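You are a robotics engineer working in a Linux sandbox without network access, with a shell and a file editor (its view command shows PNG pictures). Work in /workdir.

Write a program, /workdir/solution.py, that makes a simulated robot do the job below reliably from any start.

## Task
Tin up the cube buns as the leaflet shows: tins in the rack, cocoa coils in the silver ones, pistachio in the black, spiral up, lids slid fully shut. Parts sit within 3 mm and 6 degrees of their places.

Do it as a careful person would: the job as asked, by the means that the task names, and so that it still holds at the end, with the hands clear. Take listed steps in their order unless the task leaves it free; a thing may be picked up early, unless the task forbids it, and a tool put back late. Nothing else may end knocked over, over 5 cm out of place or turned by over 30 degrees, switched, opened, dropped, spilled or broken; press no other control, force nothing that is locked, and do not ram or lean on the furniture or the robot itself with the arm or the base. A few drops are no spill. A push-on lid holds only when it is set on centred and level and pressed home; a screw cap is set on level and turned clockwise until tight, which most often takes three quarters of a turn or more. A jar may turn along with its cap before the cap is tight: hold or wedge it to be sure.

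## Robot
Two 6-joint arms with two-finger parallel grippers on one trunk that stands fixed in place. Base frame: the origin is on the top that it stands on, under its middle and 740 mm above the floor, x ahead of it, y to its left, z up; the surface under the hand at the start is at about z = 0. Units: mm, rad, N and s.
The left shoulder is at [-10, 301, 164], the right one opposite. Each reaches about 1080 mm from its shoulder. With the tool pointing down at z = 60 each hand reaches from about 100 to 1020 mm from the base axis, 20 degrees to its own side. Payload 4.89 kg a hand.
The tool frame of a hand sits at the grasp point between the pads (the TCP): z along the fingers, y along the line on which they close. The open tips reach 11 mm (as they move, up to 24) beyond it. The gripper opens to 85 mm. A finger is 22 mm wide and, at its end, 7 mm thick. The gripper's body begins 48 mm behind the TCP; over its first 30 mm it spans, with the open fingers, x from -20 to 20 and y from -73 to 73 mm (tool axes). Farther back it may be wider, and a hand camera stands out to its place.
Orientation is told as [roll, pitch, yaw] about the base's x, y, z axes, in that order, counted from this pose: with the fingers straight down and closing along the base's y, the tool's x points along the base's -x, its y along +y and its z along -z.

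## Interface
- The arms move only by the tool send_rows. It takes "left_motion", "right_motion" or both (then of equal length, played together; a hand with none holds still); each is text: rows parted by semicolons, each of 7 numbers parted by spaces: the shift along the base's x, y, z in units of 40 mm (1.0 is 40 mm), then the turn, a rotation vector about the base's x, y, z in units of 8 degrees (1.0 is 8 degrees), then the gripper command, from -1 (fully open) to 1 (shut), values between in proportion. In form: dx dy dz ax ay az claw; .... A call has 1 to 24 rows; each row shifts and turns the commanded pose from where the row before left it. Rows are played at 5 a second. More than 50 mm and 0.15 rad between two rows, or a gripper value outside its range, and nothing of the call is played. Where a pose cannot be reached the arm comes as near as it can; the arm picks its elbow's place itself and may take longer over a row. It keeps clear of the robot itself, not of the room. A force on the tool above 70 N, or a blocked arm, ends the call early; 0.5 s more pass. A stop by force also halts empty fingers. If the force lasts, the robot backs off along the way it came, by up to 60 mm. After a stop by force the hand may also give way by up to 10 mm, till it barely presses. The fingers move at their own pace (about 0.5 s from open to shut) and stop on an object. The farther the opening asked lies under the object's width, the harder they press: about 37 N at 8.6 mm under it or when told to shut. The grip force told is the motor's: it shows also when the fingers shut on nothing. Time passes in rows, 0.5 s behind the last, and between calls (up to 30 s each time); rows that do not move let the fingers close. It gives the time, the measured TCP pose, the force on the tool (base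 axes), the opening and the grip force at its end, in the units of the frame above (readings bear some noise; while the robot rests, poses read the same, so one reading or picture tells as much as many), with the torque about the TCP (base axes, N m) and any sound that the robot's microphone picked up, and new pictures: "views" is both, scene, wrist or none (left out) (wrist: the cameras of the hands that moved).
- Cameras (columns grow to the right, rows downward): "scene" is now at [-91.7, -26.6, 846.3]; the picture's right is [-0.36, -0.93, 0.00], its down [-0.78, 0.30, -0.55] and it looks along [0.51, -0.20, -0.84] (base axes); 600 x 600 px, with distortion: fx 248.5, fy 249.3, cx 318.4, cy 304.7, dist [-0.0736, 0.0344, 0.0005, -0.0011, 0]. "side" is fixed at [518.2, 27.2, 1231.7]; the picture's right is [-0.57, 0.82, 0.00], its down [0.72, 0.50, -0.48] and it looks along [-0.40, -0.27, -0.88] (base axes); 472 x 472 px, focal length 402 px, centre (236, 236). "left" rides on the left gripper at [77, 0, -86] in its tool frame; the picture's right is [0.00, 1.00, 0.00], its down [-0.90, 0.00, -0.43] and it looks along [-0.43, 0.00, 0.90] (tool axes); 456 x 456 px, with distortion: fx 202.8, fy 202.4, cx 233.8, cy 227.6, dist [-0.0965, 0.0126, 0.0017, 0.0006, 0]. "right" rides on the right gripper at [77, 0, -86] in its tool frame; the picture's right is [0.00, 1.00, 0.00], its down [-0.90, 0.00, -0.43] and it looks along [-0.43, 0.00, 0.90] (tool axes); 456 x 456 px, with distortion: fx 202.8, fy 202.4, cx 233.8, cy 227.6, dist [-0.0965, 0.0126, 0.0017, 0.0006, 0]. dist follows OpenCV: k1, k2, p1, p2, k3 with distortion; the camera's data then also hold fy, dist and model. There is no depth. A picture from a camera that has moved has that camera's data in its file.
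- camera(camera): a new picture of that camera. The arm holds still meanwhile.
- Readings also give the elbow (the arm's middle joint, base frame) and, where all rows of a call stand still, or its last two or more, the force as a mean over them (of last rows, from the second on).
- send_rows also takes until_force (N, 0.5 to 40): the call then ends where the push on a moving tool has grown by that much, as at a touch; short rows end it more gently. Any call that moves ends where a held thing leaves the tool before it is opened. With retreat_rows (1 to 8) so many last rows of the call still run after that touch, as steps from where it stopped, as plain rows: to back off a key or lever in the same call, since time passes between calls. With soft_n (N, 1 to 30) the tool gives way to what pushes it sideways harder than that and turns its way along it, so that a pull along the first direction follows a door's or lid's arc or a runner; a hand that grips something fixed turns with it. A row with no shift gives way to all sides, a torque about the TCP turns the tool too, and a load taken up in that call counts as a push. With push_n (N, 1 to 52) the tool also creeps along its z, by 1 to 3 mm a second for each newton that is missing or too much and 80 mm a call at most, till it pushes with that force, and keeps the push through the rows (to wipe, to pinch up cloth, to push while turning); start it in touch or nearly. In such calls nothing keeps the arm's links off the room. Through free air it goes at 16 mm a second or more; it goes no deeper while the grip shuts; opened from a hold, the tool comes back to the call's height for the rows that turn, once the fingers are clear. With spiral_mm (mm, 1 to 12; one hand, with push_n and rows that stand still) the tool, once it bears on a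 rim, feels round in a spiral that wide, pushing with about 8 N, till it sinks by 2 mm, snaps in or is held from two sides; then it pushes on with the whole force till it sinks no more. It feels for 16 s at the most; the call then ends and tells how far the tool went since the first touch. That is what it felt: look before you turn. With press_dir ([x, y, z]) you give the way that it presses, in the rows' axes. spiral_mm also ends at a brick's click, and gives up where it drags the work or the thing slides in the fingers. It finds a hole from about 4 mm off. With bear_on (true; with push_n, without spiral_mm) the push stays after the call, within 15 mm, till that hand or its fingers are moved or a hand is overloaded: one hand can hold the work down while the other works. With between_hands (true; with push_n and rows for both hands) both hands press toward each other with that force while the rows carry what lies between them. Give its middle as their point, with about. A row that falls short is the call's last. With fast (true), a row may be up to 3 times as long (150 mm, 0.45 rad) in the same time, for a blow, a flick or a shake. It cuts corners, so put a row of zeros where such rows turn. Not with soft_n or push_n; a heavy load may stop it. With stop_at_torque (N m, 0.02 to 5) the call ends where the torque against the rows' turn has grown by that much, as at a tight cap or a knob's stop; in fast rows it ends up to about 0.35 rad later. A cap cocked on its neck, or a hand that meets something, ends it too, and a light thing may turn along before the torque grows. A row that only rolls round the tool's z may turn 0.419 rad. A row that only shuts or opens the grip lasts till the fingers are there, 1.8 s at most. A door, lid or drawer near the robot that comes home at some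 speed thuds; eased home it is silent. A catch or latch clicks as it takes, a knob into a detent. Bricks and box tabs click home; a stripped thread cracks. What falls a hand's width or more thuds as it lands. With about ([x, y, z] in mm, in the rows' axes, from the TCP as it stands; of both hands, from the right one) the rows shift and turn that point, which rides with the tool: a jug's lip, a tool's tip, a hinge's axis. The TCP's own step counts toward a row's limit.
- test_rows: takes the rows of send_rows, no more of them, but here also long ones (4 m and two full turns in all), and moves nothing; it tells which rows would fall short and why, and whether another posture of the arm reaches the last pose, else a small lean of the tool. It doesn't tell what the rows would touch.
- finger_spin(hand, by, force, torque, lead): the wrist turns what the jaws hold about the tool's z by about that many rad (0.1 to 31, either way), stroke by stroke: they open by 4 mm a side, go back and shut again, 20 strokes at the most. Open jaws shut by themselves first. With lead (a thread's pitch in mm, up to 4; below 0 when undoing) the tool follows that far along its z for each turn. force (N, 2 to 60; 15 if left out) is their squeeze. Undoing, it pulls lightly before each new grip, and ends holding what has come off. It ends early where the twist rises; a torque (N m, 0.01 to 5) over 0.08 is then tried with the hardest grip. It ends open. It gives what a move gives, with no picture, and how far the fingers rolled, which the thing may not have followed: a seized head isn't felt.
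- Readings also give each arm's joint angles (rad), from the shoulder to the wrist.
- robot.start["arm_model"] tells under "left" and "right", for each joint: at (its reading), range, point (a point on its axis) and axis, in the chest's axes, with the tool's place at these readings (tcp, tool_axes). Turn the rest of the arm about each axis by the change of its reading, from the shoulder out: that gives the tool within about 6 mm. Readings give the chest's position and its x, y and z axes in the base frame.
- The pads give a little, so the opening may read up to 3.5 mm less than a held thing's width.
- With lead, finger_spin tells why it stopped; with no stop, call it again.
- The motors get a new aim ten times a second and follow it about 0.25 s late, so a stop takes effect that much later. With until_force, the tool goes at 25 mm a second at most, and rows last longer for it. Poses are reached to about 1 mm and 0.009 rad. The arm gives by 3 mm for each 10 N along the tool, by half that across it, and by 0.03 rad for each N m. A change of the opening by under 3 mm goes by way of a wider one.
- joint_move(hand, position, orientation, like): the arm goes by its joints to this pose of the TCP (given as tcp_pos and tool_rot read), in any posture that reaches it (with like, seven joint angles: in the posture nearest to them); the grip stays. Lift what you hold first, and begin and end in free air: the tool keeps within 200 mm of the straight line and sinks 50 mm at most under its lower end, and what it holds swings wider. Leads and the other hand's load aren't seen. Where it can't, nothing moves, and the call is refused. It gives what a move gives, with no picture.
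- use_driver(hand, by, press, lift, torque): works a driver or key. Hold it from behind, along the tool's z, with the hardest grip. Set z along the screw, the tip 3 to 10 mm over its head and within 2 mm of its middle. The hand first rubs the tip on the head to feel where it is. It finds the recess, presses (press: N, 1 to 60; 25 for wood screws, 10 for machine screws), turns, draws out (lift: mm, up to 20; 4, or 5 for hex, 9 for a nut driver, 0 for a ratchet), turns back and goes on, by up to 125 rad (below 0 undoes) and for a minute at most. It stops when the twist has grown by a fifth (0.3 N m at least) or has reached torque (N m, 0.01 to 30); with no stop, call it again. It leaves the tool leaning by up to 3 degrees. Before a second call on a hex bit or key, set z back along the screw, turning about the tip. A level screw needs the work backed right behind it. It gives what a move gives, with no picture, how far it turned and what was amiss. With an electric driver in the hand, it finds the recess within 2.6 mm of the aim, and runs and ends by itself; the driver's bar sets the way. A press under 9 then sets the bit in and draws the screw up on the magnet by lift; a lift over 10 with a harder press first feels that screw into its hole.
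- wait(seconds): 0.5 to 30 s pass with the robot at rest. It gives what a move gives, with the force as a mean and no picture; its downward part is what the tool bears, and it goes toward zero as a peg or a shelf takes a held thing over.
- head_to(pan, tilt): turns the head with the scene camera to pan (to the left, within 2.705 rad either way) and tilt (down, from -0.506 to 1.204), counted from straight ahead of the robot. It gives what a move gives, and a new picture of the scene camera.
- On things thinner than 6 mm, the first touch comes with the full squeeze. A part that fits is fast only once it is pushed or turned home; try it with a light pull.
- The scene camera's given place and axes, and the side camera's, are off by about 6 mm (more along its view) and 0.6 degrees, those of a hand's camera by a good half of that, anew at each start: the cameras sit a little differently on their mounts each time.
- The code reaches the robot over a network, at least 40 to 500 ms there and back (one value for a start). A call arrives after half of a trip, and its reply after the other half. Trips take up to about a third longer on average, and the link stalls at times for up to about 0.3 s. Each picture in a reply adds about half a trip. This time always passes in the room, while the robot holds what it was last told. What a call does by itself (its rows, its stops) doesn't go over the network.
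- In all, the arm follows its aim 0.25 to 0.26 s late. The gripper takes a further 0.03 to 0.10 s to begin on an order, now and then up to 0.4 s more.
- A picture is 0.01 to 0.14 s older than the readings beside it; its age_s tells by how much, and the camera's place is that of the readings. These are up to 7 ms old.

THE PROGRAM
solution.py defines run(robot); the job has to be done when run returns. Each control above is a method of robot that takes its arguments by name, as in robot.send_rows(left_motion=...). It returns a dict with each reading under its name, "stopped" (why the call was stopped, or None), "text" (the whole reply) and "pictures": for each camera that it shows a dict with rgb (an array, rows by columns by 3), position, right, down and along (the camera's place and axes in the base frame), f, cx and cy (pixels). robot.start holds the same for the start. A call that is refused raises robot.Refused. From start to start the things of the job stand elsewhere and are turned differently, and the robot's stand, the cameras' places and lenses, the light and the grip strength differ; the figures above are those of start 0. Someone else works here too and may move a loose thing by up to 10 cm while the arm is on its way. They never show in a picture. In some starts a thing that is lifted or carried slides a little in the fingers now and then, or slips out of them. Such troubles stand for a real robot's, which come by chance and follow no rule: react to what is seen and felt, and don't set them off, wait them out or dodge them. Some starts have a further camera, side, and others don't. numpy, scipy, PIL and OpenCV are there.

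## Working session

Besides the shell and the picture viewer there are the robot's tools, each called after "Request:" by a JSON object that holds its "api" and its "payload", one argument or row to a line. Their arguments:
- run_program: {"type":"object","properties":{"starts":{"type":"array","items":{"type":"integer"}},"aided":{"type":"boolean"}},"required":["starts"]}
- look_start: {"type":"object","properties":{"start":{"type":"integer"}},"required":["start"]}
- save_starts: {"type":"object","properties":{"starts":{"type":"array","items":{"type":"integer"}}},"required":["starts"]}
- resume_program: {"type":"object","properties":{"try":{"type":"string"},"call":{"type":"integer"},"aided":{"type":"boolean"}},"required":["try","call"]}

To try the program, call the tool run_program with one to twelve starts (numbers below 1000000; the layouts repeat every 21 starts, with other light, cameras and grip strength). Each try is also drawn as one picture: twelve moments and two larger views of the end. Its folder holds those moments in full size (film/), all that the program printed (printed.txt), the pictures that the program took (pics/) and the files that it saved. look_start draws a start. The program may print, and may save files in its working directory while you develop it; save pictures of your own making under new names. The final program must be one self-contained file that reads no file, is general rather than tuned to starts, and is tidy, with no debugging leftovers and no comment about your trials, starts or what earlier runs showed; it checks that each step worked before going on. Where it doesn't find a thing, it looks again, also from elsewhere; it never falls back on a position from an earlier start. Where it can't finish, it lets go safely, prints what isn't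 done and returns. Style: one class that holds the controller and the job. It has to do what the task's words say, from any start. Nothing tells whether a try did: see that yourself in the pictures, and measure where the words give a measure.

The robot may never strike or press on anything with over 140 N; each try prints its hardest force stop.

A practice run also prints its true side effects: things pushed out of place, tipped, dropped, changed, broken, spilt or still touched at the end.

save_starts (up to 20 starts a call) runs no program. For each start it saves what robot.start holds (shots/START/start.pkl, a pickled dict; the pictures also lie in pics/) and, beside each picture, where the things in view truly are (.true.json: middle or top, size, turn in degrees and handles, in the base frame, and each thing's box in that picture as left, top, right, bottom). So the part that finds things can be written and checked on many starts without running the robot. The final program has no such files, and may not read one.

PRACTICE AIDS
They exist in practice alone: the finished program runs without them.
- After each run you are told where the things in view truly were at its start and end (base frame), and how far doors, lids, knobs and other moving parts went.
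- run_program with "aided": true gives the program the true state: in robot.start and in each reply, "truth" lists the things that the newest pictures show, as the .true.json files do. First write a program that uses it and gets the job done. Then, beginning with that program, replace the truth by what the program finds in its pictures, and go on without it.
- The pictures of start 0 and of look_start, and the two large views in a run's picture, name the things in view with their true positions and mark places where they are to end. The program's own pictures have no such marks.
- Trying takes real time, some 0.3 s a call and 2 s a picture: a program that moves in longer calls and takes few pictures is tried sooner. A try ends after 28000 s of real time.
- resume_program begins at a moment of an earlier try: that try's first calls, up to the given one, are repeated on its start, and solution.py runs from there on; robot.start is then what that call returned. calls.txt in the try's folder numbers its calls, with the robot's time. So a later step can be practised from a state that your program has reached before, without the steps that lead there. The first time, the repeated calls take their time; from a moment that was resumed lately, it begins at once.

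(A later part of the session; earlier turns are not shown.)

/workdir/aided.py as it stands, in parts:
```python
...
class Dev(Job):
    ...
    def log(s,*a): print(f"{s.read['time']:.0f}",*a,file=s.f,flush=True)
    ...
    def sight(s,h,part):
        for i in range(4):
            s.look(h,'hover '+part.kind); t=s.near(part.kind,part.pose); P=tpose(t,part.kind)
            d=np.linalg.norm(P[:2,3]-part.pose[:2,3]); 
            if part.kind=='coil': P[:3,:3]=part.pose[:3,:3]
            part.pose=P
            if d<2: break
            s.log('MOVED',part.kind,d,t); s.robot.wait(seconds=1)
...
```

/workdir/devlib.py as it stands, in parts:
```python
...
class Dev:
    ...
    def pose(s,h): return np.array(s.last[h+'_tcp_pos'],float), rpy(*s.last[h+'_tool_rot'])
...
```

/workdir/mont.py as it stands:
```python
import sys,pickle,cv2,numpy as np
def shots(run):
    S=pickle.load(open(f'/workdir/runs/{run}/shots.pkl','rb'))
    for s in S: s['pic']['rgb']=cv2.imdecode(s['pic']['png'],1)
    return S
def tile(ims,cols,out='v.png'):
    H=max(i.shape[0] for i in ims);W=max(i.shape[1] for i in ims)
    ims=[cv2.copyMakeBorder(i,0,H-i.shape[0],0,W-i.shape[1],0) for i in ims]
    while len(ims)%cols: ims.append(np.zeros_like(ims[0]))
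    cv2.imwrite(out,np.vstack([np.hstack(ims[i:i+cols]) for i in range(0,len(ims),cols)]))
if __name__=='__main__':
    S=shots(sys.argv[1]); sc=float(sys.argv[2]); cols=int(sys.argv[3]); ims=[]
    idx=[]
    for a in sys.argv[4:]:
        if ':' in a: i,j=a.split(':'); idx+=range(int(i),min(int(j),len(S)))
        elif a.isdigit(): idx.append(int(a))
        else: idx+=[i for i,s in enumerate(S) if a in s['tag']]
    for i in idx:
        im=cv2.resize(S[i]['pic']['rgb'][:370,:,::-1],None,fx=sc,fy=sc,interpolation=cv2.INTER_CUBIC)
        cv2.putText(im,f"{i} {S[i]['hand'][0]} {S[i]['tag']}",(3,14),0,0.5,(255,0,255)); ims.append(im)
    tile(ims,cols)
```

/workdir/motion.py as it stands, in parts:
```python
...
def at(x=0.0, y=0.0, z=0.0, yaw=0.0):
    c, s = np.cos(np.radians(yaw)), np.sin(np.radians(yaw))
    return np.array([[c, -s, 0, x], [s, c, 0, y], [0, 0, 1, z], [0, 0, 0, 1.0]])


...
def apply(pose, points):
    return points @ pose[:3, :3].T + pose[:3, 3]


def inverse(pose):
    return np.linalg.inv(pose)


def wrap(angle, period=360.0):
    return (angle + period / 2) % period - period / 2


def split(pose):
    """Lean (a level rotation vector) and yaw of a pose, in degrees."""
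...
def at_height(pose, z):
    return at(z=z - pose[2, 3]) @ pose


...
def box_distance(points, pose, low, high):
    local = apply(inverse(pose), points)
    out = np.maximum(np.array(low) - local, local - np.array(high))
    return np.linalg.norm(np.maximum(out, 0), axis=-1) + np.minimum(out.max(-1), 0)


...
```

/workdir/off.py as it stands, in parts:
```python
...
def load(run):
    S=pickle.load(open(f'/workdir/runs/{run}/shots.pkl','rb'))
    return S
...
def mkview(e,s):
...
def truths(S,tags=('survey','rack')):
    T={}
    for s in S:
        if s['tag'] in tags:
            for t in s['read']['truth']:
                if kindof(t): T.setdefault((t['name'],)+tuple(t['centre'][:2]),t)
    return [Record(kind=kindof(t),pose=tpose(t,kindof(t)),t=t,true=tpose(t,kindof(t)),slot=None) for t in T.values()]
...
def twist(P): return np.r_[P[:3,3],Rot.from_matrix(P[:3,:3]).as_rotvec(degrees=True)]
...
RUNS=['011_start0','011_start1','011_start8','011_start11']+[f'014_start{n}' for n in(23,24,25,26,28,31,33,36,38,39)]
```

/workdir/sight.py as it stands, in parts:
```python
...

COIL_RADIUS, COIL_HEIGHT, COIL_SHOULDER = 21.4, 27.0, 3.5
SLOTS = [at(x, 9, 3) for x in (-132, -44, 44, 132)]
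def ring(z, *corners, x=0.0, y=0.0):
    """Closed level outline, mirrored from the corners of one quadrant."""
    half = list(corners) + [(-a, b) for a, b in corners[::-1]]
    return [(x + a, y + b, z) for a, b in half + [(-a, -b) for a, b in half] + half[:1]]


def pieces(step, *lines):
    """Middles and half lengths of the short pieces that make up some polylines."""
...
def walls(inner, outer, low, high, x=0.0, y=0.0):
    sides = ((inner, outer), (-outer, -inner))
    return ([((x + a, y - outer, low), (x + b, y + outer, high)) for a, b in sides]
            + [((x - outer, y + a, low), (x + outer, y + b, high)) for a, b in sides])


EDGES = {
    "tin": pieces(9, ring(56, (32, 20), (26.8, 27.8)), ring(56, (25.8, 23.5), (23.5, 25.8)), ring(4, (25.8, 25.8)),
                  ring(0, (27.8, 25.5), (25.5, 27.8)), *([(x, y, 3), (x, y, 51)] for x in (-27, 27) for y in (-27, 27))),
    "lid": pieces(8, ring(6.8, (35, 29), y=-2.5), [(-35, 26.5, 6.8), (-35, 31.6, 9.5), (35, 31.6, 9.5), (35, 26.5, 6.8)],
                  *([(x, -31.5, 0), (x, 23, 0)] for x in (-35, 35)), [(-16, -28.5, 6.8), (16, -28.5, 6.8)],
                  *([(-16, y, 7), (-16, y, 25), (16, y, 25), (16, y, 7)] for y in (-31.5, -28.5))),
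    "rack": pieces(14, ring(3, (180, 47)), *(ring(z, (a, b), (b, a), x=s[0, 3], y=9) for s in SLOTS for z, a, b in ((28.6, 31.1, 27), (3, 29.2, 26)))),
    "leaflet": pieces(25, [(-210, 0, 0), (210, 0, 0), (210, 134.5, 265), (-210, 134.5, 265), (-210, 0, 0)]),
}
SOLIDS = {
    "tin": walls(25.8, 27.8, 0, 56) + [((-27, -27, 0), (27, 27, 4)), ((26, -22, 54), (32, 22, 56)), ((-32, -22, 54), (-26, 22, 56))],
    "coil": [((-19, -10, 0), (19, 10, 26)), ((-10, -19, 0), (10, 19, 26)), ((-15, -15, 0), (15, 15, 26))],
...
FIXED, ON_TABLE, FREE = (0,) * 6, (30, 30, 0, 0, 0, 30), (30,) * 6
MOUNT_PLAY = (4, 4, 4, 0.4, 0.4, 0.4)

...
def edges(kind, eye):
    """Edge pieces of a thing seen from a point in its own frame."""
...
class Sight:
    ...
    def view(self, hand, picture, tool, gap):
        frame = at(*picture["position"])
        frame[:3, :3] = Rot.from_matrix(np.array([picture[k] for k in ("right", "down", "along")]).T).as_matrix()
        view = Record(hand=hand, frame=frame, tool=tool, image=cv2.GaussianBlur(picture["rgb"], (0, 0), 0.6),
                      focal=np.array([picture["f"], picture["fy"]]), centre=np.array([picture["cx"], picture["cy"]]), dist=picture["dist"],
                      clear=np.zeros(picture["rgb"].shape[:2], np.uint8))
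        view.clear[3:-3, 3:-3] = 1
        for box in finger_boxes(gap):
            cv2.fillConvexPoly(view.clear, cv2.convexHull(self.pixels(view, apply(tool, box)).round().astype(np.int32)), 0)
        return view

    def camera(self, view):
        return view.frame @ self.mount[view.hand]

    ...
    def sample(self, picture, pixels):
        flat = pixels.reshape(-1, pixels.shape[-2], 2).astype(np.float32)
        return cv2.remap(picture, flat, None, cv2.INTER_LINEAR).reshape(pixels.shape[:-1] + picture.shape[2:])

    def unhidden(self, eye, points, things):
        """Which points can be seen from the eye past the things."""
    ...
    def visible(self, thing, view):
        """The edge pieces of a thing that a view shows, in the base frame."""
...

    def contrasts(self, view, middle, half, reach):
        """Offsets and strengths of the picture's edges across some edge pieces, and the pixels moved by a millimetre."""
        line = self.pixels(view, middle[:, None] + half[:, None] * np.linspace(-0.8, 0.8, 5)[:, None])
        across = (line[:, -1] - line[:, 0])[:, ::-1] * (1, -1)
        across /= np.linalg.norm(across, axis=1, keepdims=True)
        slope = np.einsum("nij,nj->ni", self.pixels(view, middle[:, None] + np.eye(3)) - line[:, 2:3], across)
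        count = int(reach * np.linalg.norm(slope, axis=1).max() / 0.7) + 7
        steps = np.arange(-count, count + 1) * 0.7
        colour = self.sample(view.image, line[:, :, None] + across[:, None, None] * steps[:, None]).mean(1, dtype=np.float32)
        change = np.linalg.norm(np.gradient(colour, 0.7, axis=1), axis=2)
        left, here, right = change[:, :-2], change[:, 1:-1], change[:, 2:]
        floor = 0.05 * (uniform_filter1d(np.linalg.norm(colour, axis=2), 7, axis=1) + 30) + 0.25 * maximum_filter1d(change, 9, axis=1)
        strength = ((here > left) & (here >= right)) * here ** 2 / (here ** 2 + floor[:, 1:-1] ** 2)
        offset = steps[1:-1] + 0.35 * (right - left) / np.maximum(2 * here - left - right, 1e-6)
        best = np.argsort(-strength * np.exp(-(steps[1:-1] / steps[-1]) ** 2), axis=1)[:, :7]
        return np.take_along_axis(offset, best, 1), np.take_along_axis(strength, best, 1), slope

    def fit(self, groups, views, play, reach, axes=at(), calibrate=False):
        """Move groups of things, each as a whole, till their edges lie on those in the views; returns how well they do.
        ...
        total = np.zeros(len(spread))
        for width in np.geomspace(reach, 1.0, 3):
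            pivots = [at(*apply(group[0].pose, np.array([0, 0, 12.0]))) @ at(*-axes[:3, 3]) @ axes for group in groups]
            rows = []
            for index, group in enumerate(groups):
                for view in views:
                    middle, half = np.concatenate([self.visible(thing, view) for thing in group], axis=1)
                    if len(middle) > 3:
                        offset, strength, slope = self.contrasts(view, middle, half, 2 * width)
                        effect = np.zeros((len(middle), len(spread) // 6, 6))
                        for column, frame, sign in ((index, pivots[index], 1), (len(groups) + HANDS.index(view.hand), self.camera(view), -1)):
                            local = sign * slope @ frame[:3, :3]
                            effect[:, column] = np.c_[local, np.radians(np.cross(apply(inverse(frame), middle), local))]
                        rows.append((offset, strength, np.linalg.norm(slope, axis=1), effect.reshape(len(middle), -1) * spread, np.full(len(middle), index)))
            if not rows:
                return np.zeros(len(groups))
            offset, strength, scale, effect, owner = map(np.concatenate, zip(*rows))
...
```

```bash
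cd /workdir; python - <<'E'
s=open('sight.py').read()
a=s.index('EDGES = {'); b=s.index('SOLIDS = {')
s=s[:a]+'''EDGES = {
    "tin": pieces(9, ring(56.1, (32, 20.3), (27, 27.7)), ring(56.1, (25.6, 23.5), (23.5, 25.6)), ring(4.7, (24.9, 24.9)),
                  ring(1.3, (27.9, 25.5), (25.5, 27.9)), *([(x, y, 3), (x, y, 51)] for x in (-27, 27) for y in (-27, 27))),
    "lid": pieces(8, ring(6.8, (34.9, 29), y=-2.5), [(-34.9, 26.5, 6.8), (-34.9, 31.8, 9.2), (34.9, 31.8, 9.2), (34.9, 26.5, 6.8)],
                  *([(x, -31.5, 0), (x, 23, 0)] for x in (-34.8, 34.8)), [(-16, -28.5, 7.6), (16, -28.5, 7.6)],
                  *([(-16, y, 7), (-16, y, 24.7), (16, y, 24.7), (16, y, 7)] for y in (-31.2, -28.7))),
    "rack": pieces(14, ring(3.3, (179.5, 46.5)),
                   *(ring(z, (a, b), (b, a), x=s[0, 3], y=9) for s in SLOTS for z, a, b in ((28.3, 31.1, 27), (3.3, 29.15, 26)))),
    "leaflet": pieces(25, [(-210, 0, 0), (210, 0, 0), (210, 134.5, 265), (-210, 134.5, 265), (-210, 0, 0)]),
}
'''+s[b:]
s=s.replace("21.4, 27.0, 3.5","21.2, 27.1, 4.2").replace("MOUNT_PLAY = (4, 4, 4,","MOUNT_PLAY = (3, 3, 6,")
s=s.replace("((-27, -27, 0), (27, 27, 4))","((-27, -27, 1), (27, 27, 4))").replace("walls(25.8, 27.8, 0, 56)","walls(25.8, 27.8, 1, 56)")
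s+='''
    def level_edges(self, views, z, low, shape):
        """Directions of the edges that the views agree on in a level plane, as doubled angles."""
        grid = np.dstack([*(np.indices(shape) * CELL + low[:, None, None]), np.full(shape, z)]).astype(np.float32)
        field, count = np.zeros(shape + (2,), np.float32), np.full(shape, 0.25, np.float32)
        for view in views:
            eye = self.camera(view)[:3, 3]
            span = 1.45 * (eye[2] - z)
            box = tuple(slice(*np.clip((eye[k] - low[k] + (-span, span)) / CELL, 0, shape[k]).astype(int)) for k in (0, 1))
            if min(grid[box].shape[:2]) > 3:
                pixels = self.pixels(view, grid[box])
                flat = self.sample(view.image, pixels).astype(np.float32)
                a, b = (cv2.Sobel(flat, -1, k, 1 - k, scale=0.125) for k in (0, 1))
                aa, bb, ab, light = (np.einsum("ijk,ijk->ij", *pair) for pair in ((a, a), (b, b), (a, b), (flat, flat)))
                weight = self.sample(view.clear, pixels) * np.clip(2.5 - 2.5 * np.linalg.norm(grid[box][..., :2] - eye[:2], axis=2) / span, 0, 1)
                field[box] += np.dstack([bb - aa, -2 * ab]) * (weight / (aa + bb + (0.06 * (np.sqrt(light) + 30)) ** 2))[..., None]
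                count[box] += weight
        return cv2.GaussianBlur(field / count[..., None], (0, 0), 0.7)

    def candidates(self, kind, rest, yaws, views, low, high, count, planes):
        """Poses, best first, in which the top edges of a thing resting like this fit the views."""
        low = np.array(low, float) - 230 * (kind in ("rack", "leaflet")) - 50
        shape = tuple(((np.array(high) + 230 * (kind in ("rack", "leaflet")) + 50 - low) / CELL).astype(int))
        eye = apply(inverse(rest), np.array([0.1, 0.1, 900]))
        middle, half = edges(kind, eye)
        keep = self.unhidden(eye, middle, [Record(kind=kind, pose=at())] * (kind != "coil"))
        middle, half = apply(rest, middle[keep]), half[keep] @ rest[:3, :3].T
        keep = np.abs(half[:, 2]) < 0.35 * np.linalg.norm(half, axis=1)
        middle, half = middle[keep], half[keep]
        levels = (middle[:, 2] / 4).round().astype(int) * 4
        for z in set(levels):
            if (z, shape) not in planes:
                planes[z, shape] = self.level_edges(views, z, low, shape).transpose(2, 0, 1).copy()
        edge = int(np.linalg.norm(middle[:, :2], axis=1).max() / CELL) + 1
        size = (shape[0] - 2 * edge, shape[1] - 2 * edge)
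        best, turn = np.full(size, -1, np.float32), np.zeros(size)
        for yaw in yaws:
            score = np.zeros(size, np.float32)
            angles = 2 * (np.arctan2(half[:, 1], half[:, 0]) + np.radians(yaw))
            for (i, j), z, angle in zip((apply(at(yaw=yaw), middle)[:, :2] / CELL).round().astype(int) + edge, levels, angles):
                for plane, share in zip(planes[z, shape], (np.cos(angle), np.sin(angle))):
                    cv2.scaleAdd(plane[i:i + size[0], j:j + size[1]], share / len(middle), score, score)
            turn[score > best] = yaw
            best = np.maximum(best, score)
        peaks = sorted(map(tuple, np.argwhere((best == maximum_filter(best, 15)) & (best > 0.05))), key=lambda p: -best[p])[:count]
        self.scores = [best[p] for p in peaks]
        return [at(*(low + (np.array(p) + edge) * CELL), yaw=turn[p]) @ rest for p in peaks]
'''
s=s.replace("MOUNT_PLAY =","CELL = 2.5\nMOUNT_PLAY =")
open('sight.py','w').write(s)
E
python t2.py | tail -36 | awk '{printf "%s | ", $0; if (NR%2==0) print ""}'
cat > t3.py <<'E'
from off import *
CAL=pickle.load(open('cal.pkl','rb'))
for run in sys.argv[1:] or RUNS:
    S=load(run); e=Sight(); V=[mkview(e,s) for s in S if s['tag'] in('survey',)]
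    T=truths(S); planes={}; t0=time.time()
    VL=[v for v in V if v.hand=='left']
    P=e.candidates('rack',at(),np.arange(-114,-66,1.5),VL,(60,-500),(420,400),3,{})
    r=[t for t in T if t.kind=='rack'][0]
    print(run,'rack',twist(inverse(r.true)@P[0]),np.array(e.scores),round(time.time()-t0,1))
    e.mount=CAL[run]
    for kind,rest,yaws in(('tin',at(),np.arange(0,180,7.5)),('lid',at(),np.arange(0,360,7.5)),('coil',at(z=3),[0])):
        t0=time.time()
        P=e.candidates(kind,rest,yaws,V,(-40,-800),(600,600),14,planes); out=''
        for p,sc in zip(P,e.scores):
            t=min(T,key=lambda t:np.linalg.norm((t.true-p)[:2,3])); d=np.linalg.norm((t.true-p)[:2,3])
            out+=f" [{sc:.2f} d{d:.0f} y{wrap(split(p)[1]-t.t['yaw'],{'tin':180,'lid':360,'coil':1}[kind]):.0f}]" if d<12 and t.kind==kind else f" {sc:.2f}"+(t.kind[0] if d<30 else 'R' if box_distance(p[:3,3],r.true,(-180,-47,0),(180,47,30))<5 else '')
        print('   ',kind,out,round(time.time()-t0,1))
E
python t3.py
```

```text
('coil', 2, np.False_) 2315 w 0.8 [-0.59  0.   -0.97] | ('coil', 20, np.True_) 668 w 0.66 [-0.06  0.    0.  ] | 
('coil', 22, np.False_) 804 w 0.64 [-0.17  0.   -0.38] | ('coil', 24, np.False_) 2348 w 0.63 [-0.18  0.    0.3 ] | 
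('coil', 26, np.False_) 470 w 0.61 [0.19 0.   0.02] | ('coil', 4, np.False_) 304 w 0.75 [-0.42  0.    0.03] | 
('coil', 6, np.True_) 715 w 0.76 [-0.16  0.   -0.  ] | ('lid', 'diag', 8) 323 w 0.64 [-0.04 -0.08  0.17] | 
('lid', 'x', -28.5, 7.6) 280 w 0.75 [0.   0.01 0.32] | ('lid', 'x', -28.7, 24.7) 628 w 0.49 [ 0.   -0.14 -0.38] | 
('lid', 'x', -31.2, 24.7) 636 w 0.67 [ 0.    0.07 -0.08] | ('lid', 'x', -31.5, 6.8) 1421 w 0.62 [ 0.01  0.02 -0.26] | 
('lid', 'x', 26.5, 6.8) 1614 w 0.53 [0.04 0.11 0.37] | ('lid', 'x', 31.8, 9.2) 1564 w 0.69 [ 0.01  0.09 -0.05] | 
('lid', 'y', 34.8, 0.0) 1475 w 0.6 [-0.24 -0.03  0.02] | ('lid', 'y', 34.9, 6.8) 2569 w 0.68 [-0.05  0.03  0.06] | 
('lid', 'z', 16.0, -28.7) 473 w 0.64 [-0.08 -0.13 -0.  ] | ('lid', 'z', 16.0, -31.2) 590 w 0.56 [ 0.04  0.58 -0.  ] | 
('rack', 'x', -46.5, 3.3) 3674 w 0.73 [0.   0.18 0.32] | ('rack', 'x', 29.1, 3.3) 990 w 0.78 [ 0.   -0.01  0.34] | 
('rack', 'x', 29.2, 3.3) 1767 w 0.8 [-0.   -0.03  0.46] | ('rack', 'x', 31.1, 28.3) 4540 w 0.72 [ 0.   -0.22  0.28] | 
('rack', 'x', 46.5, 3.3) 1822 w 0.62 [-0.   -0.14  0.24] | ('rack', 'y', 179.5, 3.3) 891 w 0.59 [ 0.06 -0.   -0.56] | 
('rack', 'y', 29.1, 3.3) 912 w 0.67 [-0.02  0.    0.03] | ('rack', 'y', 29.2, 3.3) 1806 w 0.71 [-0.07 -0.    0.09] | 
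('rack', 'y', 31.1, 28.3) 4767 w 0.74 [ 0.12 -0.01 -0.22] | ('tin', 'diag', 56) 264 w 0.67 [0.22 0.15 0.39] | 
('tin', 'x', 24.9, 4.7) 194 w 0.75 [-0.   -0.48  0.58] | ('tin', 'x', 25.6, 56.1) 650 w 0.66 [-0.01 -0.16  0.41] | 
('tin', 'x', 27.7, 56.1) 779 w 0.63 [ 0.03 -0.13 -0.01] | ('tin', 'x', 27.9, 1.3) 1122 w 0.68 [-0.01  0.08  0.55] | 
('tin', 'y', 24.9, 4.7) 190 w 0.73 [-0.69  0.01  0.93] | ('tin', 'y', 25.6, 56.1) 657 w 0.75 [-0.19  0.    0.28] | 
('tin', 'y', 27.9, 1.3) 1069 w 0.65 [-0.02  0.01  0.46] | ('tin', 'y', 32.0, 56.1) 671 w 0.71 [0.02 0.   0.3 ] | 
011_start0 rack [ 3.5  -0.06  0.    0.    0.    0.5 ] [0.57 0.43 0.41] 0.9
    tin  [0.67 d2 y-4] [0.66 d2 y-2] [0.55 d0 y0] [0.52 d2 y4] 0.27R 0.27R 0.25R 0.25R 0.21 0.20l 0.19 0.19 0.19l 0.18 1.0
    lid  [0.62 d2 y-1] 0.56R [0.55 d2 y-2] 0.55R [0.55 d0 y-3] 0.53t 0.53R 0.53R [0.46 d2 y3] 0.46t 0.42 0.37c 0.36 0.34 1.1
    coil  [0.59 d2 y0] [0.58 d2 y0] [0.48 d2 y0] [0.45 d3 y0] 0.29t 0.27t 0.25 0.25R 0.25R 0.25R 0.24R 0.24 0.24R 0.24R 0.4
011_start1 rack [ 0. -2.  0.  0.  0.  0.] [0.66 0.48 0.47] 1.1
    tin  [0.65 d0 y1] [0.62 d2 y4] [0.56 d2 y-2] [0.49 d2 y-4] 0.29R 0.27R 0.26R 0.25 0.24R 0.24l 0.24l 0.22 0.20 0.19 1.1
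    lid  [0.62 d1 y0] 0.58R [0.57 d1 y4] [0.57 d0 y-3] 0.57R 0.55R 0.55R [0.51 d1 y0] 0.41 0.41 0.39 0.39c 0.38t 0.38t 1.4
    coil  [0.75 d0 y0] [0.60 d2 y0] [0.48 d2 y0] [0.48 d1 y0] 0.27R 0.27R 0.27R 0.26t 0.26 0.25R 0.25 0.25 0.24R 0.24t 0.4
011_start8 rack [-2.64  4.25  0.    0.    0.   -0.5 ] [0.57 0.43 0.41] 1.0
    tin  [0.67 d0 y1] [0.67 d0 y1] [0.58 d2 y-2] [0.48 d4 y-1] 0.30l 0.29R 0.25R 0.24R 0.24R 0.21l 0.21R 0.19 0.19 0.18 1.1
    lid  [0.60 d0 y0] [0.54 d0 y3] 0.53R [0.52 d0 y-2] 0.48R 0.48R 0.48t [0.47 d0 y-0] 0.46R 0.42 0.42 0.39 0.38t 0.37 1.0
    coil  [0.68 d1 y0] [0.58 d2 y0] [0.46 d2 y0] 0.40t [0.36 d2 y0] 0.33R 0.29R 0.27t 0.26R 0.26R 0.25 0.24 0.24R 0.23t 0.4
011_start11 rack [ 2.41 -5.04  0.    0.    0.   -1.  ] [0.66 0.47 0.46] 1.1
    tin  [0.63 d3 y4] [0.58 d1 y-0] [0.58 d1 y3] [0.55 d0 y-3] 0.28l 0.28R 0.28R 0.27R 0.26R 0.23l 0.22 0.20 0.19l 0.19 1.2
    lid  [0.62 d1 y0] [0.61 d1 y-4] [0.60 d2 y-1] [0.59 d1 y2] 0.58R 0.56R 0.54R 0.54R 0.44t 0.43 0.43t 0.38 0.37 0.36 1.3
    coil  [0.57 d2 y0] [0.57 d2 y0] [0.52 d1 y0] [0.48 d3 y0] 0.39t 0.30 0.29R 0.28R 0.28R 0.25R 0.24R 0.24 0.24 0.24R 0.4
014_start23 rack [ 1.57 -3.97  0.    0.    0.   -0.5 ] [0.64 0.48 0.45] 1.0
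    tin  [0.67 d0 y-0] [0.65 d1 y3] [0.57 d2 y0] [0.45 d1 y4] 0.30R 0.28l 0.27R 0.26R 0.25R 0.23 0.22 0.20c 0.19 0.18 0.9
    lid  [0.61 d1 y2] [0.60 d0 y-0] 0.56R 0.56R 0.55R 0.54R [0.52 d1 y-3] [0.52 d2 y2] 0.46t 0.45 0.42 0.38 0.36 0.36t 1.1
    coil  [0.64 d1 y0] [0.54 d2 y0] [0.52 d0 y0] [0.45 d1 y0] 0.31R 0.29R 0.27t 0.27R 0.26 0.26t 0.26R 0.25R 0.24 0.24 0.4
014_start24 rack [-0.48  1.01  0.    0.    0.    0.5 ] [0.61 0.44 0.42] 1.1
    tin  [0.67 d2 y1] [0.63 d2 y1] [0.58 d1 y-0] [0.52 d1 y-2] 0.29R 0.27R 0.26R 0.24R 0.21l 0.21l 0.19l 0.18 0.18 0.18 1.2
    lid  [0.61 d1 y4] [0.57 d0 y2] 0.57R 0.54R [0.54 d2 y2] 0.54R 0.53R [0.51 d2 y2] 0.42 0.41 0.40t 0.40 0.37t 0.34 1.4
    coil  [0.62 d2 y0] [0.58 d1 y0] [0.49 d1 y0] [0.49 d0 y0] 0.28 0.28R 0.27t 0.26R 0.26R 0.25R 0.24R 0.24t 0.23R 0.23 0.5
014_start25 rack [ 2.5 -4.5  0.   0.   0.   0. ] [0.65 0.48 0.47] 1.1
    tin  [0.64 d2 y-4] [0.64 d0 y0] [0.55 d2 y-0] [0.53 d2 y-3] 0.27R 0.27R 0.26R 0.26R 0.24 0.23l 0.22 0.18 0.18 0.18 1.1
    lid  [0.61 d2 y0] [0.57 d0 y-0] 0.57R 0.56R 0.55R [0.55 d3 y2] 0.53R [0.51 d1 y-4] 0.51t 0.42 0.41t 0.41 0.39 0.38 1.4
    coil  [0.65 d2 y0] [0.59 d2 y0] [0.51 d2 y0] [0.46 d1 y0] 0.28 0.27R 0.26R 0.26R 0.25R 0.25R 0.24 0.24t 0.23 0.23t 0.5
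014_start26 rack [-5.  3.  0.  0.  0.  0.] [0.65 0.48 0.46] 1.1
    tin  [0.64 d1 y-4] [0.60 d0 y-2] [0.56 d1 y0] [0.54 d2 y2] 0.29l 0.27R 0.26R 0.25R 0.24R 0.23 0.23 0.22 0.19 0.19 0.9
    lid  0.59R [0.58 d2 y2] 0.56R [0.56 d1 y4] 0.55R 0.55R [0.54 d1 y0] [0.50 d3 y-4] 0.46t 0.45t 0.43 0.41 0.40t 0.38 1.4
    coil  [0.63 d3 y0] [0.59 d1 y0] [0.57 d1 y0] [0.39 d4 y0] 0.30t 0.28 0.27R 0.26R 0.26t 0.25R 0.25R 0.24R 0.24R 0.24 0.5
014_start28 rack [-5.  8.  0.  0.  0.  0.] [0.6  0.44 0.43] 1.2
    tin  [0.66 d1 y-3] [0.64 d1 y-4] [0.54 d1 y2] [0.52 d1 y0] 0.26R 0.26R 0.24R 0.24R 0.22l 0.21 0.18 0.18 0.18l 0.18 1.2
    lid  [0.61 d2 y2] 0.57R 0.56R 0.55R 0.55R [0.54 d2 y-4] [0.54 d0 y2] [0.50 d1 y2] 0.47t 0.44t 0.40 0.40t 0.37 0.34 1.4
    coil  [0.68 d2 y0] [0.60 d3 y0] [0.51 d1 y0] [0.45 d2 y0] 0.34t 0.28 0.26R 0.26R 0.26R 0.25 0.25 0.25t 0.25 0.25 0.5
014_start31 rack [0.53 0.98 0.   0.   0.   1.  ] [0.55 0.41 0.39] 1.2
    tin  [0.61 d2 y-1] [0.60 d1 y0] [0.51 d1 y-3] [0.50 d1 y-1] 0.37R 0.36R 0.33R 0.33R 0.21 0.19l 0.19 0.19 0.18 0.18 1.2
    lid  [0.63 d0 y0] [0.59 d0 y0] [0.59 d1 y-0] [0.58 d1 y4] 0.55R 0.54R 0.53R 0.52R 0.44t 0.42 0.40 0.38 0.36 0.36c 1.1
    coil  [0.70 d1 y0] [0.60 d1 y0] [0.55 d1 y0] [0.45 d3 y0] 0.30 0.26R 0.25 0.25R 0.24R 0.24t 0.24R 0.24 0.23R 0.23t 0.5
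014_start33 rack [-0.5  2.   0.   0.   0.   0. ] [0.54 0.4  0.39] 1.2
    tin  [0.68 d1 y-0] [0.67 d2 y2] [0.52 d1 y0] [0.52 d1 y1] 0.29l 0.27 0.25R 0.24R 0.23R 0.23R 0.19l 0.18l 0.18 0.18 1.2
    lid  [0.59 d1 y-1] [0.58 d2 y3] [0.55 d2 y-0] 0.55R 0.51R 0.49R [0.49 d1 y0] 0.49R 0.47t 0.46t 0.38 0.36 0.35 0.34 1.3
    coil  [0.73 d1 y0] [0.71 d1 y0] [0.43 d1 y0] [0.37 d1 y0] 0.28R 0.26R 0.25R 0.25 0.24 0.24R 0.23t 0.23R 0.23R 0.23 0.4
014_start36 rack [0.  0.5 0.  0.  0.  0. ] [0.67 0.49 0.46] 1.1
    tin  [0.62 d1 y-0] [0.60 d2 y2] [0.55 d0 y4] [0.55 d1 y3] 0.30R 0.29R 0.28R 0.28R 0.22 0.20 0.20l 0.20l 0.18 0.18 1.0
    lid  [0.64 d1 y-3] [0.64 d2 y2] [0.61 d1 y2] 0.58R 0.58R [0.57 d2 y-4] 0.54R 0.54R 0.47 0.44t 0.42 0.40 0.40t 0.38 1.2
    coil  [0.67 d1 y0] [0.55 d2 y0] [0.54 d2 y0] [0.46 d0 y0] 0.35t 0.28R 0.28 0.28R 0.28R 0.25R 0.25R 0.24 0.24 0.24R 0.5
014_start38 rack [4.5 2.  0.  0.  0.  0. ] [0.67 0.48 0.46] 1.3
    tin  [0.63 d2 y1] [0.61 d2 y-4] [0.53 d2 y2] [0.53 d2 y-1] 0.30R 0.28R 0.27R 0.25R 0.24l 0.22 0.21l 0.20 0.19 0.19 1.2
    lid  [0.63 d1 y4] [0.59 d2 y-2] 0.57R 0.57R 0.55R 0.55R [0.54 d1 y2] [0.54 d2 y2] 0.43 0.39t 0.39 0.39t 0.39 0.38 1.2
    coil  [0.60 d2 y0] [0.56 d0 y0] [0.51 d2 y0] [0.50 d1 y0] 0.36t 0.29 0.29t 0.28R 0.28R 0.25 0.25R 0.24R 0.24R 0.24 0.4
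014_start39 rack [ 0.03 -1.5   0.    0.    0.   -0.5 ] [0.63 0.46 0.42] 1.0
    tin  [0.65 d2 y2] [0.60 d1 y-3] [0.59 d1 y-2] [0.51 d0 y-2] 0.28R 0.27R 0.27R 0.24R 0.23l 0.21l 0.19 0.19 0.19l 0.17 1.0
    lid  [0.62 d2 y0] [0.60 d1 y5] [0.59 d1 y-2] 0.56R [0.56 d1 y-0] 0.53R 0.53R 0.51R 0.42 0.42 0.41 0.41 0.41 0.39 1.3
    coil  [0.67 d1 y0] [0.56 d0 y0] [0.49 d2 y0] [0.49 d1 y0] 0.34t 0.30 0.28R 0.27R 0.27R 0.26R 0.25R 0.25 0.25R 0.24 0.4
```

```bash
cd /workdir; python - <<'E'
s=open('sight.py').read()
s=s.replace("ring(4.7, (24.9, 24.9))","ring(5, (24.4, 24.4))").replace("ring(1.3, (27.9","ring(1.5, (27.9").replace("ring(56.1, (25.6, 23.5), (23.5, 25.6))","ring(56.1, (25.5, 23.5), (23.5, 25.5))")
s+='''
    def colours(self, views, points, things):
        """For each view, the colours of those points that it shows."""
        for view in views:
            pixels = self.pixels(view, points[None])
            keep = (self.sample(view.clear, pixels)[0] > 0) & self.unhidden(self.camera(view)[:3, 3], points, things)
            if keep.mean() > 0.5:
                yield view, self.sample(view.image, pixels)[0][keep].astype(float) + 4

    def tint(self, part, views):
        """How much lighter and how much greener a part is than the table."""
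        grid = np.mgrid[-12:13:4, -12:13:4, 0:1].reshape(3, -1).T + (0, 0, {"tin": 40, "coil": 20, "lid": 6}[part.kind])
        ratios = [np.log(np.median(colours, 0) / view.table) for view, colours in self.colours(views, apply(part.pose, grid), [])]
        red, green, blue = np.median(ratios, 0) if ratios else np.zeros(3)
        return (red + green + blue) / 3, green - red
'''
s=s.replace("        view.clear[3:-3, 3:-3] = 1\n","        view.clear[3:-3, 3:-3] = 1\n        view.table = np.median(view.image[:240:4, ::4], (0, 1)) + 4\n")
open('sight.py','w').write(s)
E
cat > t4.py <<'E'
from off import *
CAL=pickle.load(open('cal.pkl','rb'))
for run in sys.argv[1:] or RUNS:
    S=load(run); e=Sight(); e.mount=CAL[run]; V=[mkview(e,s) for s in S if s['tag'] in('survey',)]
    T=truths(S); planes={}; t0=time.time()
    r=[t for t in T if t.kind=='rack'][0]; e.things=[r]
    print(run)
    for kind,rest,yaws in(('tin',at(),np.arange(0,180,7.5)),('coil',at(z=3),[0]),('lid',at(),np.arange(0,360,7.5))):
        t0=time.time()
        P=e.candidates(kind,rest,yaws,V,(-40,-800),(600,600),16,planes); out=''; n=0
        for p in P:
            if box_distance(p[:3,3],r.true,(-180,-47,0),(180,47,30))<5 or any(np.linalg.norm((t.pose-p)[:2,3])<40 for t in e.things): continue
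            n+=1
            if n>7: break
            th=Record(kind=kind,pose=p); W=sorted(V,key=lambda v:np.linalg.norm(v.frame[:2,3]-p[:2,3]))[:6]
            q=e.fit([[th]],W,(30,30,30,20,20,0) if kind=='coil' else ON_TABLE,4)[0]; p=th.pose
            t=min(T,key=lambda t:np.linalg.norm((t.true-p)[:2,3])); d=np.linalg.norm((t.true-p)[:2,3]); a,b=e.tint(th,W)
            if d<12 and t.kind==kind:
                e.things.append(th); out+=f" [{q:.2f} d{d:.1f} "+(f"{t.t['name'][0]}{b:.2f} z{apply(p,np.array([0,0,13.7]))[2]-t.t['centre'][2]:.1f} t{np.linalg.norm(split(p)[0]):.0f}/{t.t['tilt']}]" if kind=='coil' else f"{a:.1f}]")
            else: out+=f" {q:.2f}"+(f"({b:.2f})" if kind=='coil' else '')
        print('   ',kind,out,round(time.time()-t0,1))
E
python t4.py
```

```text
011_start0
    tin  [0.57 d0.9 -1.0] [0.60 d0.8 -1.3] [0.58 d0.3 0.5] [0.51 d1.0 0.1] 0.22 0.16 0.16 1.5
    coil  [0.71 d0.7 c-0.38 z-0.8 t1/0] [0.65 d1.7 c-0.36 z-0.5 t6/0] [0.49 d0.3 p0.19 z-0.7 t2/0] [0.45 d5.0 p0.23 z0.9 t12/0] 0.23(0.19) 0.16(0.02) 0.8
    lid  [0.50 d0.8 0.4] [0.56 d0.7 0.5] [0.49 d0.8 0.2] [0.47 d1.2 0.4] 0.29 0.20 0.17 1.7
011_start1
    tin  [0.59 d0.2 -1.1] [0.59 d0.5 -1.7] [0.58 d0.7 0.5] [0.54 d1.0 0.4] 0.21 0.20 0.16 1.5
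    coil  [0.65 d1.2 c-0.35 z-0.5 t5/0] [0.65 d2.0 c-0.43 z-0.2 t11/14] [0.46 d2.2 p0.26 z1.0 t6/0] [0.61 d0.7 p0.27 z0.8 t4/0] 0.28(-0.18) 0.21(0.22) 0.22(0.15) 0.8
    lid  [0.56 d0.2 0.7] [0.54 d1.4 0.6] [0.51 d0.3 0.7] [0.53 d0.5 0.3] 0.30 0.33 0.15 1.8
011_start8
    tin  [0.60 d0.2 -1.0] [0.63 d0.7 -0.6] [0.62 d0.6 0.4] [0.54 d1.3 0.0] 0.14 0.16 0.14 1.4
    coil  [0.68 d1.0 c-0.40 z-0.9 t1/0] [0.69 d0.4 c-0.38 z-0.2 t1/0] [0.49 d0.5 p0.22 z-0.7 t1/0] [0.43 d4.2 p0.24 z-0.2 t16/19] 0.20(0.21) 0.31(0.14) 0.24(0.17) 0.8
    lid  [0.53 d0.4 0.4] [0.56 d0.4 0.5] [0.55 d1.0 0.3] [0.47 d0.7 0.5] 0.28 0.22 0.24 1.4
011_start11
    tin  [0.60 d0.9 -1.1] [0.60 d0.7 0.1] [0.60 d0.6 -1.9] [0.58 d0.3 0.4] 0.16 0.20 0.13 1.4
    coil  [0.65 d0.6 c-0.40 z0.3 t4/0] [0.69 d1.4 c-0.40 z0.3 t4/0] [0.56 d0.1 p0.27 z-0.3 t1/0] [0.45 d2.0 p0.24 z-1.0 t3/0] 0.27(-0.20) 0.15(0.21) 0.27(0.11) 0.8
    lid  [0.55 d1.0 0.6] [0.61 d0.9 0.6] [0.53 d0.7 0.7] [0.54 d1.0 0.3] 0.33 0.28 0.23 1.4
014_start23
    tin  [0.62 d0.3 -0.6] [0.61 d0.5 -1.3] [0.57 d0.6 0.6] [0.55 d0.4 0.0] 0.16 0.20 0.23 1.4
    coil  [0.70 d0.9 c-0.38 z-0.2 t2/0] [0.52 d1.8 p0.26 z-0.8 t5/0] [0.65 d1.0 c-0.41 z-0.0 t4/0] [0.49 d3.2 p0.25 z-0.2 t12/17] 0.20(0.21) 0.14(-0.14) 0.20(0.14) 0.8
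    lid  [0.58 d0.1 0.5] [0.57 d0.3 0.3] [0.52 d0.4 0.4] [0.49 d0.7 0.6] 0.28 0.28 0.21 1.4
014_start24
    tin  [0.65 d0.9 -1.1] [0.66 d1.2 -1.4] [0.61 d1.3 0.5] [0.51 d1.8 -0.1] 0.13 0.15 0.14 1.3
    coil  [0.71 d1.3 c-0.38 z-0.3 t4/0] [0.71 d1.2 c-0.38 z-0.2 t3/0] [0.58 d0.2 p0.23 z-0.2 t3/0] [0.56 d0.4 p0.21 z0.2 t2/0] 0.28(-0.25) 0.26(0.15) 0.21(0.01) 0.6
    lid  [0.57 d0.7 0.5] [0.53 d0.8 0.5] [0.57 d1.2 0.5] [0.55 d1.3 0.3] 0.39 0.26 0.32 1.4
014_start25
    tin  [0.60 d0.4 -1.2] [0.62 d0.7 -1.7] [0.54 d0.5 0.5] [0.54 d0.3 0.4] 0.16 0.12 0.20 1.7
    coil  [0.64 d0.3 c-0.40 z-0.3 t3/0] [0.66 d1.3 c-0.36 z0.1 t6/0] [0.44 d1.8 p0.25 z0.3 t6/0] [0.54 d1.0 p0.22 z0.2 t3/0] 0.25(-0.18) 0.19(0.18) 0.26(0.08) 0.9
    lid  [0.52 d0.2 0.4] [0.53 d0.1 0.5] [0.47 d1.1 0.3] [0.48 d0.0 0.4] 0.26 0.31 0.23 1.8
014_start26
    tin  [0.60 d0.0 -1.0] [0.64 d0.9 -1.2] [0.56 d0.2 0.4] [0.63 d0.6 0.5] 0.20 0.19 0.16 1.6
    coil  [0.72 d0.9 c-0.41 z-0.0 t5/0] [0.68 d1.0 c-0.36 z-0.5 t5/0] [0.59 d1.1 p0.20 z-0.9 t8/0] [0.49 d3.3 p0.19 z0.1 t16/17] 0.31(-0.16) 0.16(-0.04) 0.7
    lid  [0.51 d0.3 0.4] [0.51 d0.4 0.2] [0.46 d0.5 0.3] [0.47 d0.4 0.4] 0.29 0.29 0.25 1.6
014_start28
    tin  [0.60 d0.4 -1.5] [0.60 d0.5 -1.7] [0.57 d0.7 0.4] [0.51 d1.0 -0.3] 0.14 0.15 0.16 1.7
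    coil  [0.66 d0.8 c-0.37 z-0.5 t1/0] [0.71 d0.6 c-0.44 z-0.0 t4/0] [0.48 d1.9 p0.27 z0.6 t6/0] [0.44 d2.9 p0.24 z-0.5 t10/0] 0.27(-0.22) 0.28(0.13) 0.28(0.16) 0.8
    lid  [0.58 d0.7 0.5] [0.45 d0.8 0.4] [0.54 d0.5 0.0] [0.46 d0.5 0.0] 0.28 0.36 0.21 1.8
014_start31
    tin  [0.59 d0.8 -1.2] [0.59 d0.3 -1.0] [0.54 d0.9 0.1] [0.51 d0.7 -0.2] 0.19 0.12 0.15 1.7
    coil  [0.69 d0.4 c-0.40 z-0.5 t4/0] [0.69 d1.2 c-0.43 z0.3 t5/0] [0.49 d0.8 p0.24 z-0.5 t2/0] [0.45 d1.8 p0.23 z-1.0 t8/0] 0.29(-0.27) 0.23(0.18) 0.27(0.15) 0.9
    lid  [0.51 d0.6 0.6] [0.52 d0.5 0.6] [0.51 d0.7 0.6] [0.52 d0.4 0.1] 0.30 0.26 0.30 1.8
014_start33
    tin  [0.54 d0.8 -1.9] [0.48 d0.6 -0.7] [0.46 d0.6 0.4] [0.42 d0.2 0.3] 0.18 0.17 0.14 1.7
    coil  [0.56 d0.5 c-0.37 z-0.8 t5/0] [0.57 d1.0 c-0.40 z-0.9 t4/0] [0.42 d0.1 p0.19 z-0.7 t1/0] [0.42 d2.1 p0.19 z1.3 t4/0] 0.25(0.03) 0.19(0.01) 0.16(0.12) 0.9
    lid  [0.44 d0.4 0.3] [0.45 d0.9 0.3] [0.38 d0.5 0.3] [0.37 d0.8 0.3] 0.25 0.18 0.21 1.9
014_start36
    tin  [0.64 d0.7 -1.1] [0.64 d1.5 -1.5] [0.58 d0.1 0.1] [0.60 d1.1 -0.4] 0.18 0.16 0.17 1.6
    coil  [0.71 d0.9 c-0.38 z-0.2 t2/0] [0.52 d0.6 p0.27 z-0.8 t1/0] [0.72 d4.7 c-0.41 z0.5 t18/19] [0.50 d3.8 p0.25 z-0.3 t12/14] 0.28(-0.20) 0.24(0.21) 0.30(0.06) 0.9
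    lid  [0.59 d1.1 0.6] [0.57 d0.6 0.6] [0.62 d0.9 0.5] [0.52 d0.8 0.5] 0.30 0.40 0.24 2.0
014_start38
    tin  [0.59 d0.7 -1.9] [0.58 d0.9 -1.5] [0.62 d0.4 0.5] [0.61 d0.4 0.4] 0.20 0.18 0.19 1.6
    coil  [0.65 d0.4 c-0.38 z-0.6 t2/0] [0.72 d0.8 c-0.41 z-0.1 t5/0] [0.51 d0.5 p0.26 z0.2 t4/0] [0.45 d2.8 p0.25 z-0.4 t9/14] 0.34(-0.57) 0.20(0.22) 0.31(0.20) 0.9
    lid  [0.56 d0.7 0.6] [0.54 d0.9 0.4] [0.55 d0.1 0.0] [0.58 d0.5 0.7] 0.30 0.25 0.36 1.7
014_start39
    tin  [0.57 d0.6 -1.7] [0.53 d0.7 0.3] [0.56 d1.0 -1.8] [0.51 d0.5 -0.0] 0.21 0.13 0.13 1.6
    coil  [0.64 d0.4 c-0.40 z-0.6 t2/0] [0.67 d2.8 c-0.45 z0.4 t12/17] [0.45 d2.1 p0.24 z-0.4 t6/0] [0.45 d1.8 p0.22 z0.5 t7/0] 0.31(-0.57) 0.26(0.15) 0.20(0.20) 0.9
    lid  [0.57 d0.2 0.5] [0.52 d1.0 0.6] [0.57 d1.3 0.6] [0.47 d0.2 0.3] 0.23 0.20 0.35 1.7
```

```bash
cd /workdir; python - <<'E'
s=open('sight.py').read()
s=s.replace("""    def contrasts(self, view, middle, half, reach):""","""    def contrasts(self, view, middle, half, reach, hue=False):""")
s=s.replace("""        change = np.linalg.norm(np.gradient(colour, 0.7, axis=1), axis=2)
""","""        change, around = np.gradient(colour, 0.7, axis=1), uniform_filter1d(colour, 7, axis=1) + 1
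        light = np.linalg.norm(around, axis=2)
        if hue:
            change = HUE[0] * (change - HUE[1] * around * ((change * around).sum(2) / light ** 2)[..., None])
        change = np.linalg.norm(change, axis=2)
""").replace("(uniform_filter1d(np.linalg.norm(colour, axis=2), 7, axis=1) + 30)","(light + 30)")
s=s.replace("self.contrasts(view, middle, half, 2 * width)","self.contrasts(view, middle, half, 2 * width, group[0].kind == \"coil\")")
s=s.replace("CELL = 2.5","CELL = 2.5\nHUE = [3, 0.9]")
open('sight.py','w').write(s)
E
cat > t5.py <<'E'
from off import *
import sight
CAL=pickle.load(open('cal.pkl','rb')); rng=np.random.default_rng(0)
cases=[]
for run in RUNS:
    S=load(run); e=Sight(); e.mount=CAL[run]; V=[mkview(e,s) for s in S if s['tag'] in('survey','rack')]
    T=truths(S); 
    for t in T:
        if t.kind=='coil':
            W=sorted([v for v in V if v.tag=='survey'],key=lambda v:np.linalg.norm(v.frame[:2,3]-t.pose[:2,3]))[:5]
            for v in W: v.rgb=None
            cases.append((e,t,W))
for hue in([1,0],[2,.7],[3,.85],[3,.92],[4,.92],[3,1],[5,1]):
    sight.HUE[:]=hue; R=[]
    for e,t,W in cases:
        t.pose=at(*rng.normal(0,1.5,2))@at_height(t.true,3)
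        q=e.fit([[t]],W,(30,30,30,20,20,0),4)[0]
        d=apply(t.pose,np.array([0,0,13.7]))-t.t['centre']
        R.append([t.t['name'][0]=='p',q,*d,np.linalg.norm(split(t.pose)[0])-t.t['tilt']])
    R=np.array(R)
    for k in(0,1): a=R[R[:,0]==k,1:]; print(hue,k,a.mean(0),a.std(0),abs(a).max(0),a[:,0].min().round(2))
E
python t5.py
```

```text
[1, 0] 0 [ 0.67 -0.16 -0.03 -0.3   2.76] [0.04 0.38 0.5  0.5  2.89] [0.71 0.86 1.09 1.21 7.71] 0.58
[1, 0] 1 [ 0.49 -0.27 -0.08 -0.16  3.53] [0.05 0.46 0.5  0.64 4.07] [ 0.61  1.03  1.29  1.28 11.58] 0.41
[2, 0.7] 0 [ 0.62 -0.12 -0.03 -0.39  3.24] [0.06 0.41 0.51 0.66 4.01] [ 0.7   0.91  1.06  2.09 10.55] 0.47
[2, 0.7] 1 [ 0.53 -0.33 -0.15  0.28  1.52] [0.05 0.41 0.44 0.48 2.9 ] [0.64 1.34 0.96 1.54 6.65] 0.46
[3, 0.85] 0 [ 0.62 -0.1  -0.02 -0.51  3.96] [0.08 0.54 0.5  1.   5.3 ] [ 0.72  1.25  1.04  3.5  13.41] 0.42
[3, 0.85] 1 [ 0.59 -0.36 -0.16  0.54  1.75] [0.03 0.39 0.44 0.45 3.01] [0.66 1.44 0.99 1.76 7.15] 0.52
[3, 0.92] 0 [ 0.6  -0.09  0.   -0.61  4.52] [0.08 0.57 0.52 1.17 5.97] [ 0.72  1.6   1.04  4.01 15.11] 0.41
[3, 0.92] 1 [ 0.59 -0.35 -0.17  0.65  2.11] [0.03 0.4  0.44 0.47 3.19] [0.64 1.39 0.97 2.07 7.67] 0.52
[4, 0.92] 0 [ 0.62 -0.   -0.01 -0.71  4.87] [0.08 0.72 0.52 1.36 6.43] [ 0.74  2.16  1.04  4.74 19.34] 0.42
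[4, 0.92] 1 [ 0.64 -0.36 -0.18  0.64  2.23] [0.03 0.41 0.44 0.47 3.43] [0.69 1.51 0.99 2.08 9.66] 0.56
[3, 1] 0 [ 0.59 -0.07  0.04 -0.68  4.65] [0.08 0.62 0.55 1.24 6.07] [ 0.71  1.8   1.08  4.24 16.58] 0.4
[3, 1] 1 [ 0.59 -0.34 -0.19  0.7   2.49] [0.03 0.42 0.45 0.48 3.57] [0.64 1.41 1.01 2.17 8.9 ] 0.52
[5, 1] 0 [ 0.63  0.06 -0.03 -0.79  5.27] [0.09 0.87 0.53 1.47 7.33] [ 0.75  2.22  1.05  4.68 19.67] 0.44
[5, 1] 1 [ 0.66 -0.34 -0.18  0.69  2.71] [0.03 0.43 0.45 0.47 3.68] [ 0.7   1.54  0.98  2.12 10.08] 0.59
```

```bash
cd /workdir; sed -i 's/HUE = \[3, 0.9\]/HUE = [1.7, 0.6]/' sight.py; cat > t6.py <<'E'
from off import *
CAL=pickle.load(open('cal.pkl','rb')); ims=[]; data=[]
g=np.arange(-26,26.01,.25); X=np.dstack([*np.meshgrid(g,g[::-1]),np.full((len(g),)*2,26.)])
for run in RUNS:
    S=load(run); e=Sight(); e.mount=CAL[run]; V=[mkview(e,s) for s in S if s['tag'] in('rack',)]
    for t in truths(S):
        if t.kind=='coil' and t.t['tilt']==0:
            W=sorted(V,key=lambda v:np.linalg.norm(v.frame[:2,3]-t.pose[:2,3]))[:5]
            W=[v for v in W if len(e.visible(t,v)[0])>22]
            if not W or np.linalg.norm(W[0].frame[:2,3]-t.pose[:2,3])>130: continue
            e.fit([[t]],W,(30,30,0,0,0,0),2)
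            im=e.sample(W[0].rgb,e.pixels(W[0],apply(t.pose,X))); ims.append(im[:,:,::-1]); data.append((t.t['name'][0],im))
ims=ims[:30]
for k in 'cp':
    a=np.mean([im/im[60:150,60:150].mean()*120 for n,im in data if n==k],0); ims.append(np.clip(a,0,255).astype(np.uint8)[:,:,::-1]); np.save(f'spiral_{k}.npy',a)
tile(ims,8)
E
python t6.py
```

```text
(no output)
```

View /workdir/v.png

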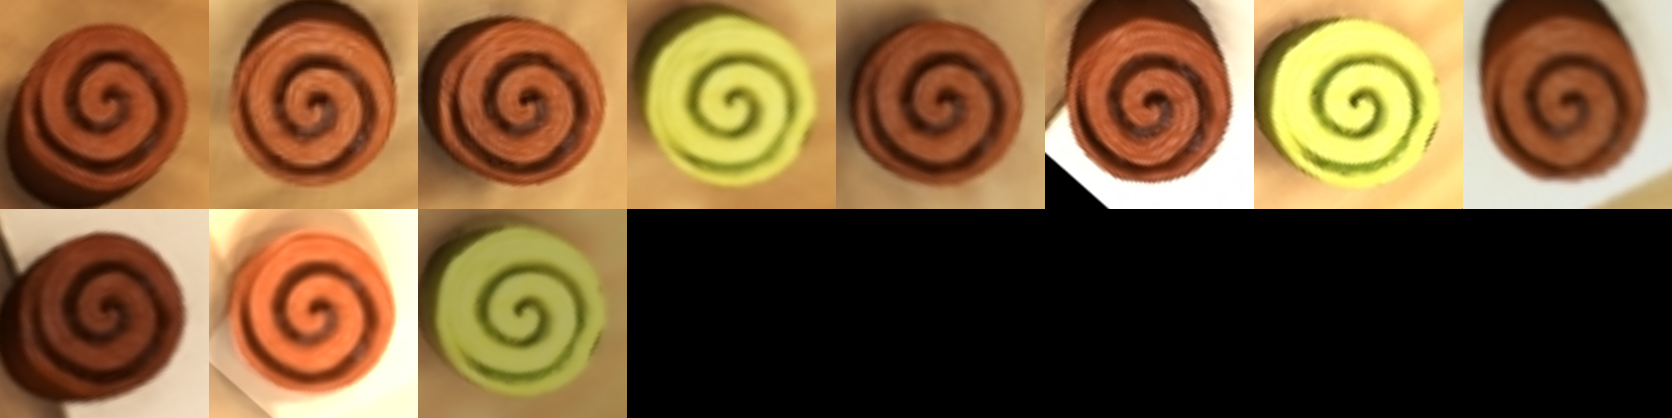

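```bash
cd /workdir; python - <<'E'
import numpy as np
from scipy.optimize import minimize
g=np.arange(-26,26.01,.25); X,Y=np.meshgrid(g,g[::-1])
for k in 'cp':
    a=np.log(np.load(f'spiral_{k}.npy').sum(2))
    def f(p,R=16):
        r=np.hypot(X-p[0],Y-p[1]); th=np.arctan2(Y-p[1],X-p[0]); w=np.clip((R-r)/2,0,1)
        b=a-(a*w).sum()/w.sum(); c=(b*w*np.exp(1j*(2*np.pi*r/p[2]+p[3]*th))).sum()
        return -abs(c)/np.sqrt((b*b*w).sum()*w.sum()/2)
    for sg in(1,-1):
      for R in (14,16,18):
        o=minimize(lambda p:f([*p,sg],R),[0,0,8.5],method='Nelder-Mead'); print(k,sg,R,o.x.round(2),round(o.fun,2))
E
```

```text
c 1 14 [ 0.58 -0.07  9.64] -0.89
c 1 16 [ 0.52 -0.2   9.39] -0.89
c 1 18 [ 0.47 -0.15  9.27] -0.89
c -1 14 [1.89 3.96 9.79] -0.57
c -1 16 [0.   0.   6.78] -0.05
c -1 18 [-3.22 -2.91  9.56] -0.44
p 1 14 [ 0.38 -0.19  9.48] -0.87
p 1 16 [ 0.36 -0.28  9.26] -0.86
p 1 18 [ 0.22 -0.2   9.17] -0.84
p -1 14 [ 4.29 -0.58  8.78] -0.46
p -1 16 [-0.    0.    7.22] -0.16
p -1 18 [-1.41 -3.74  9.31] -0.4
```

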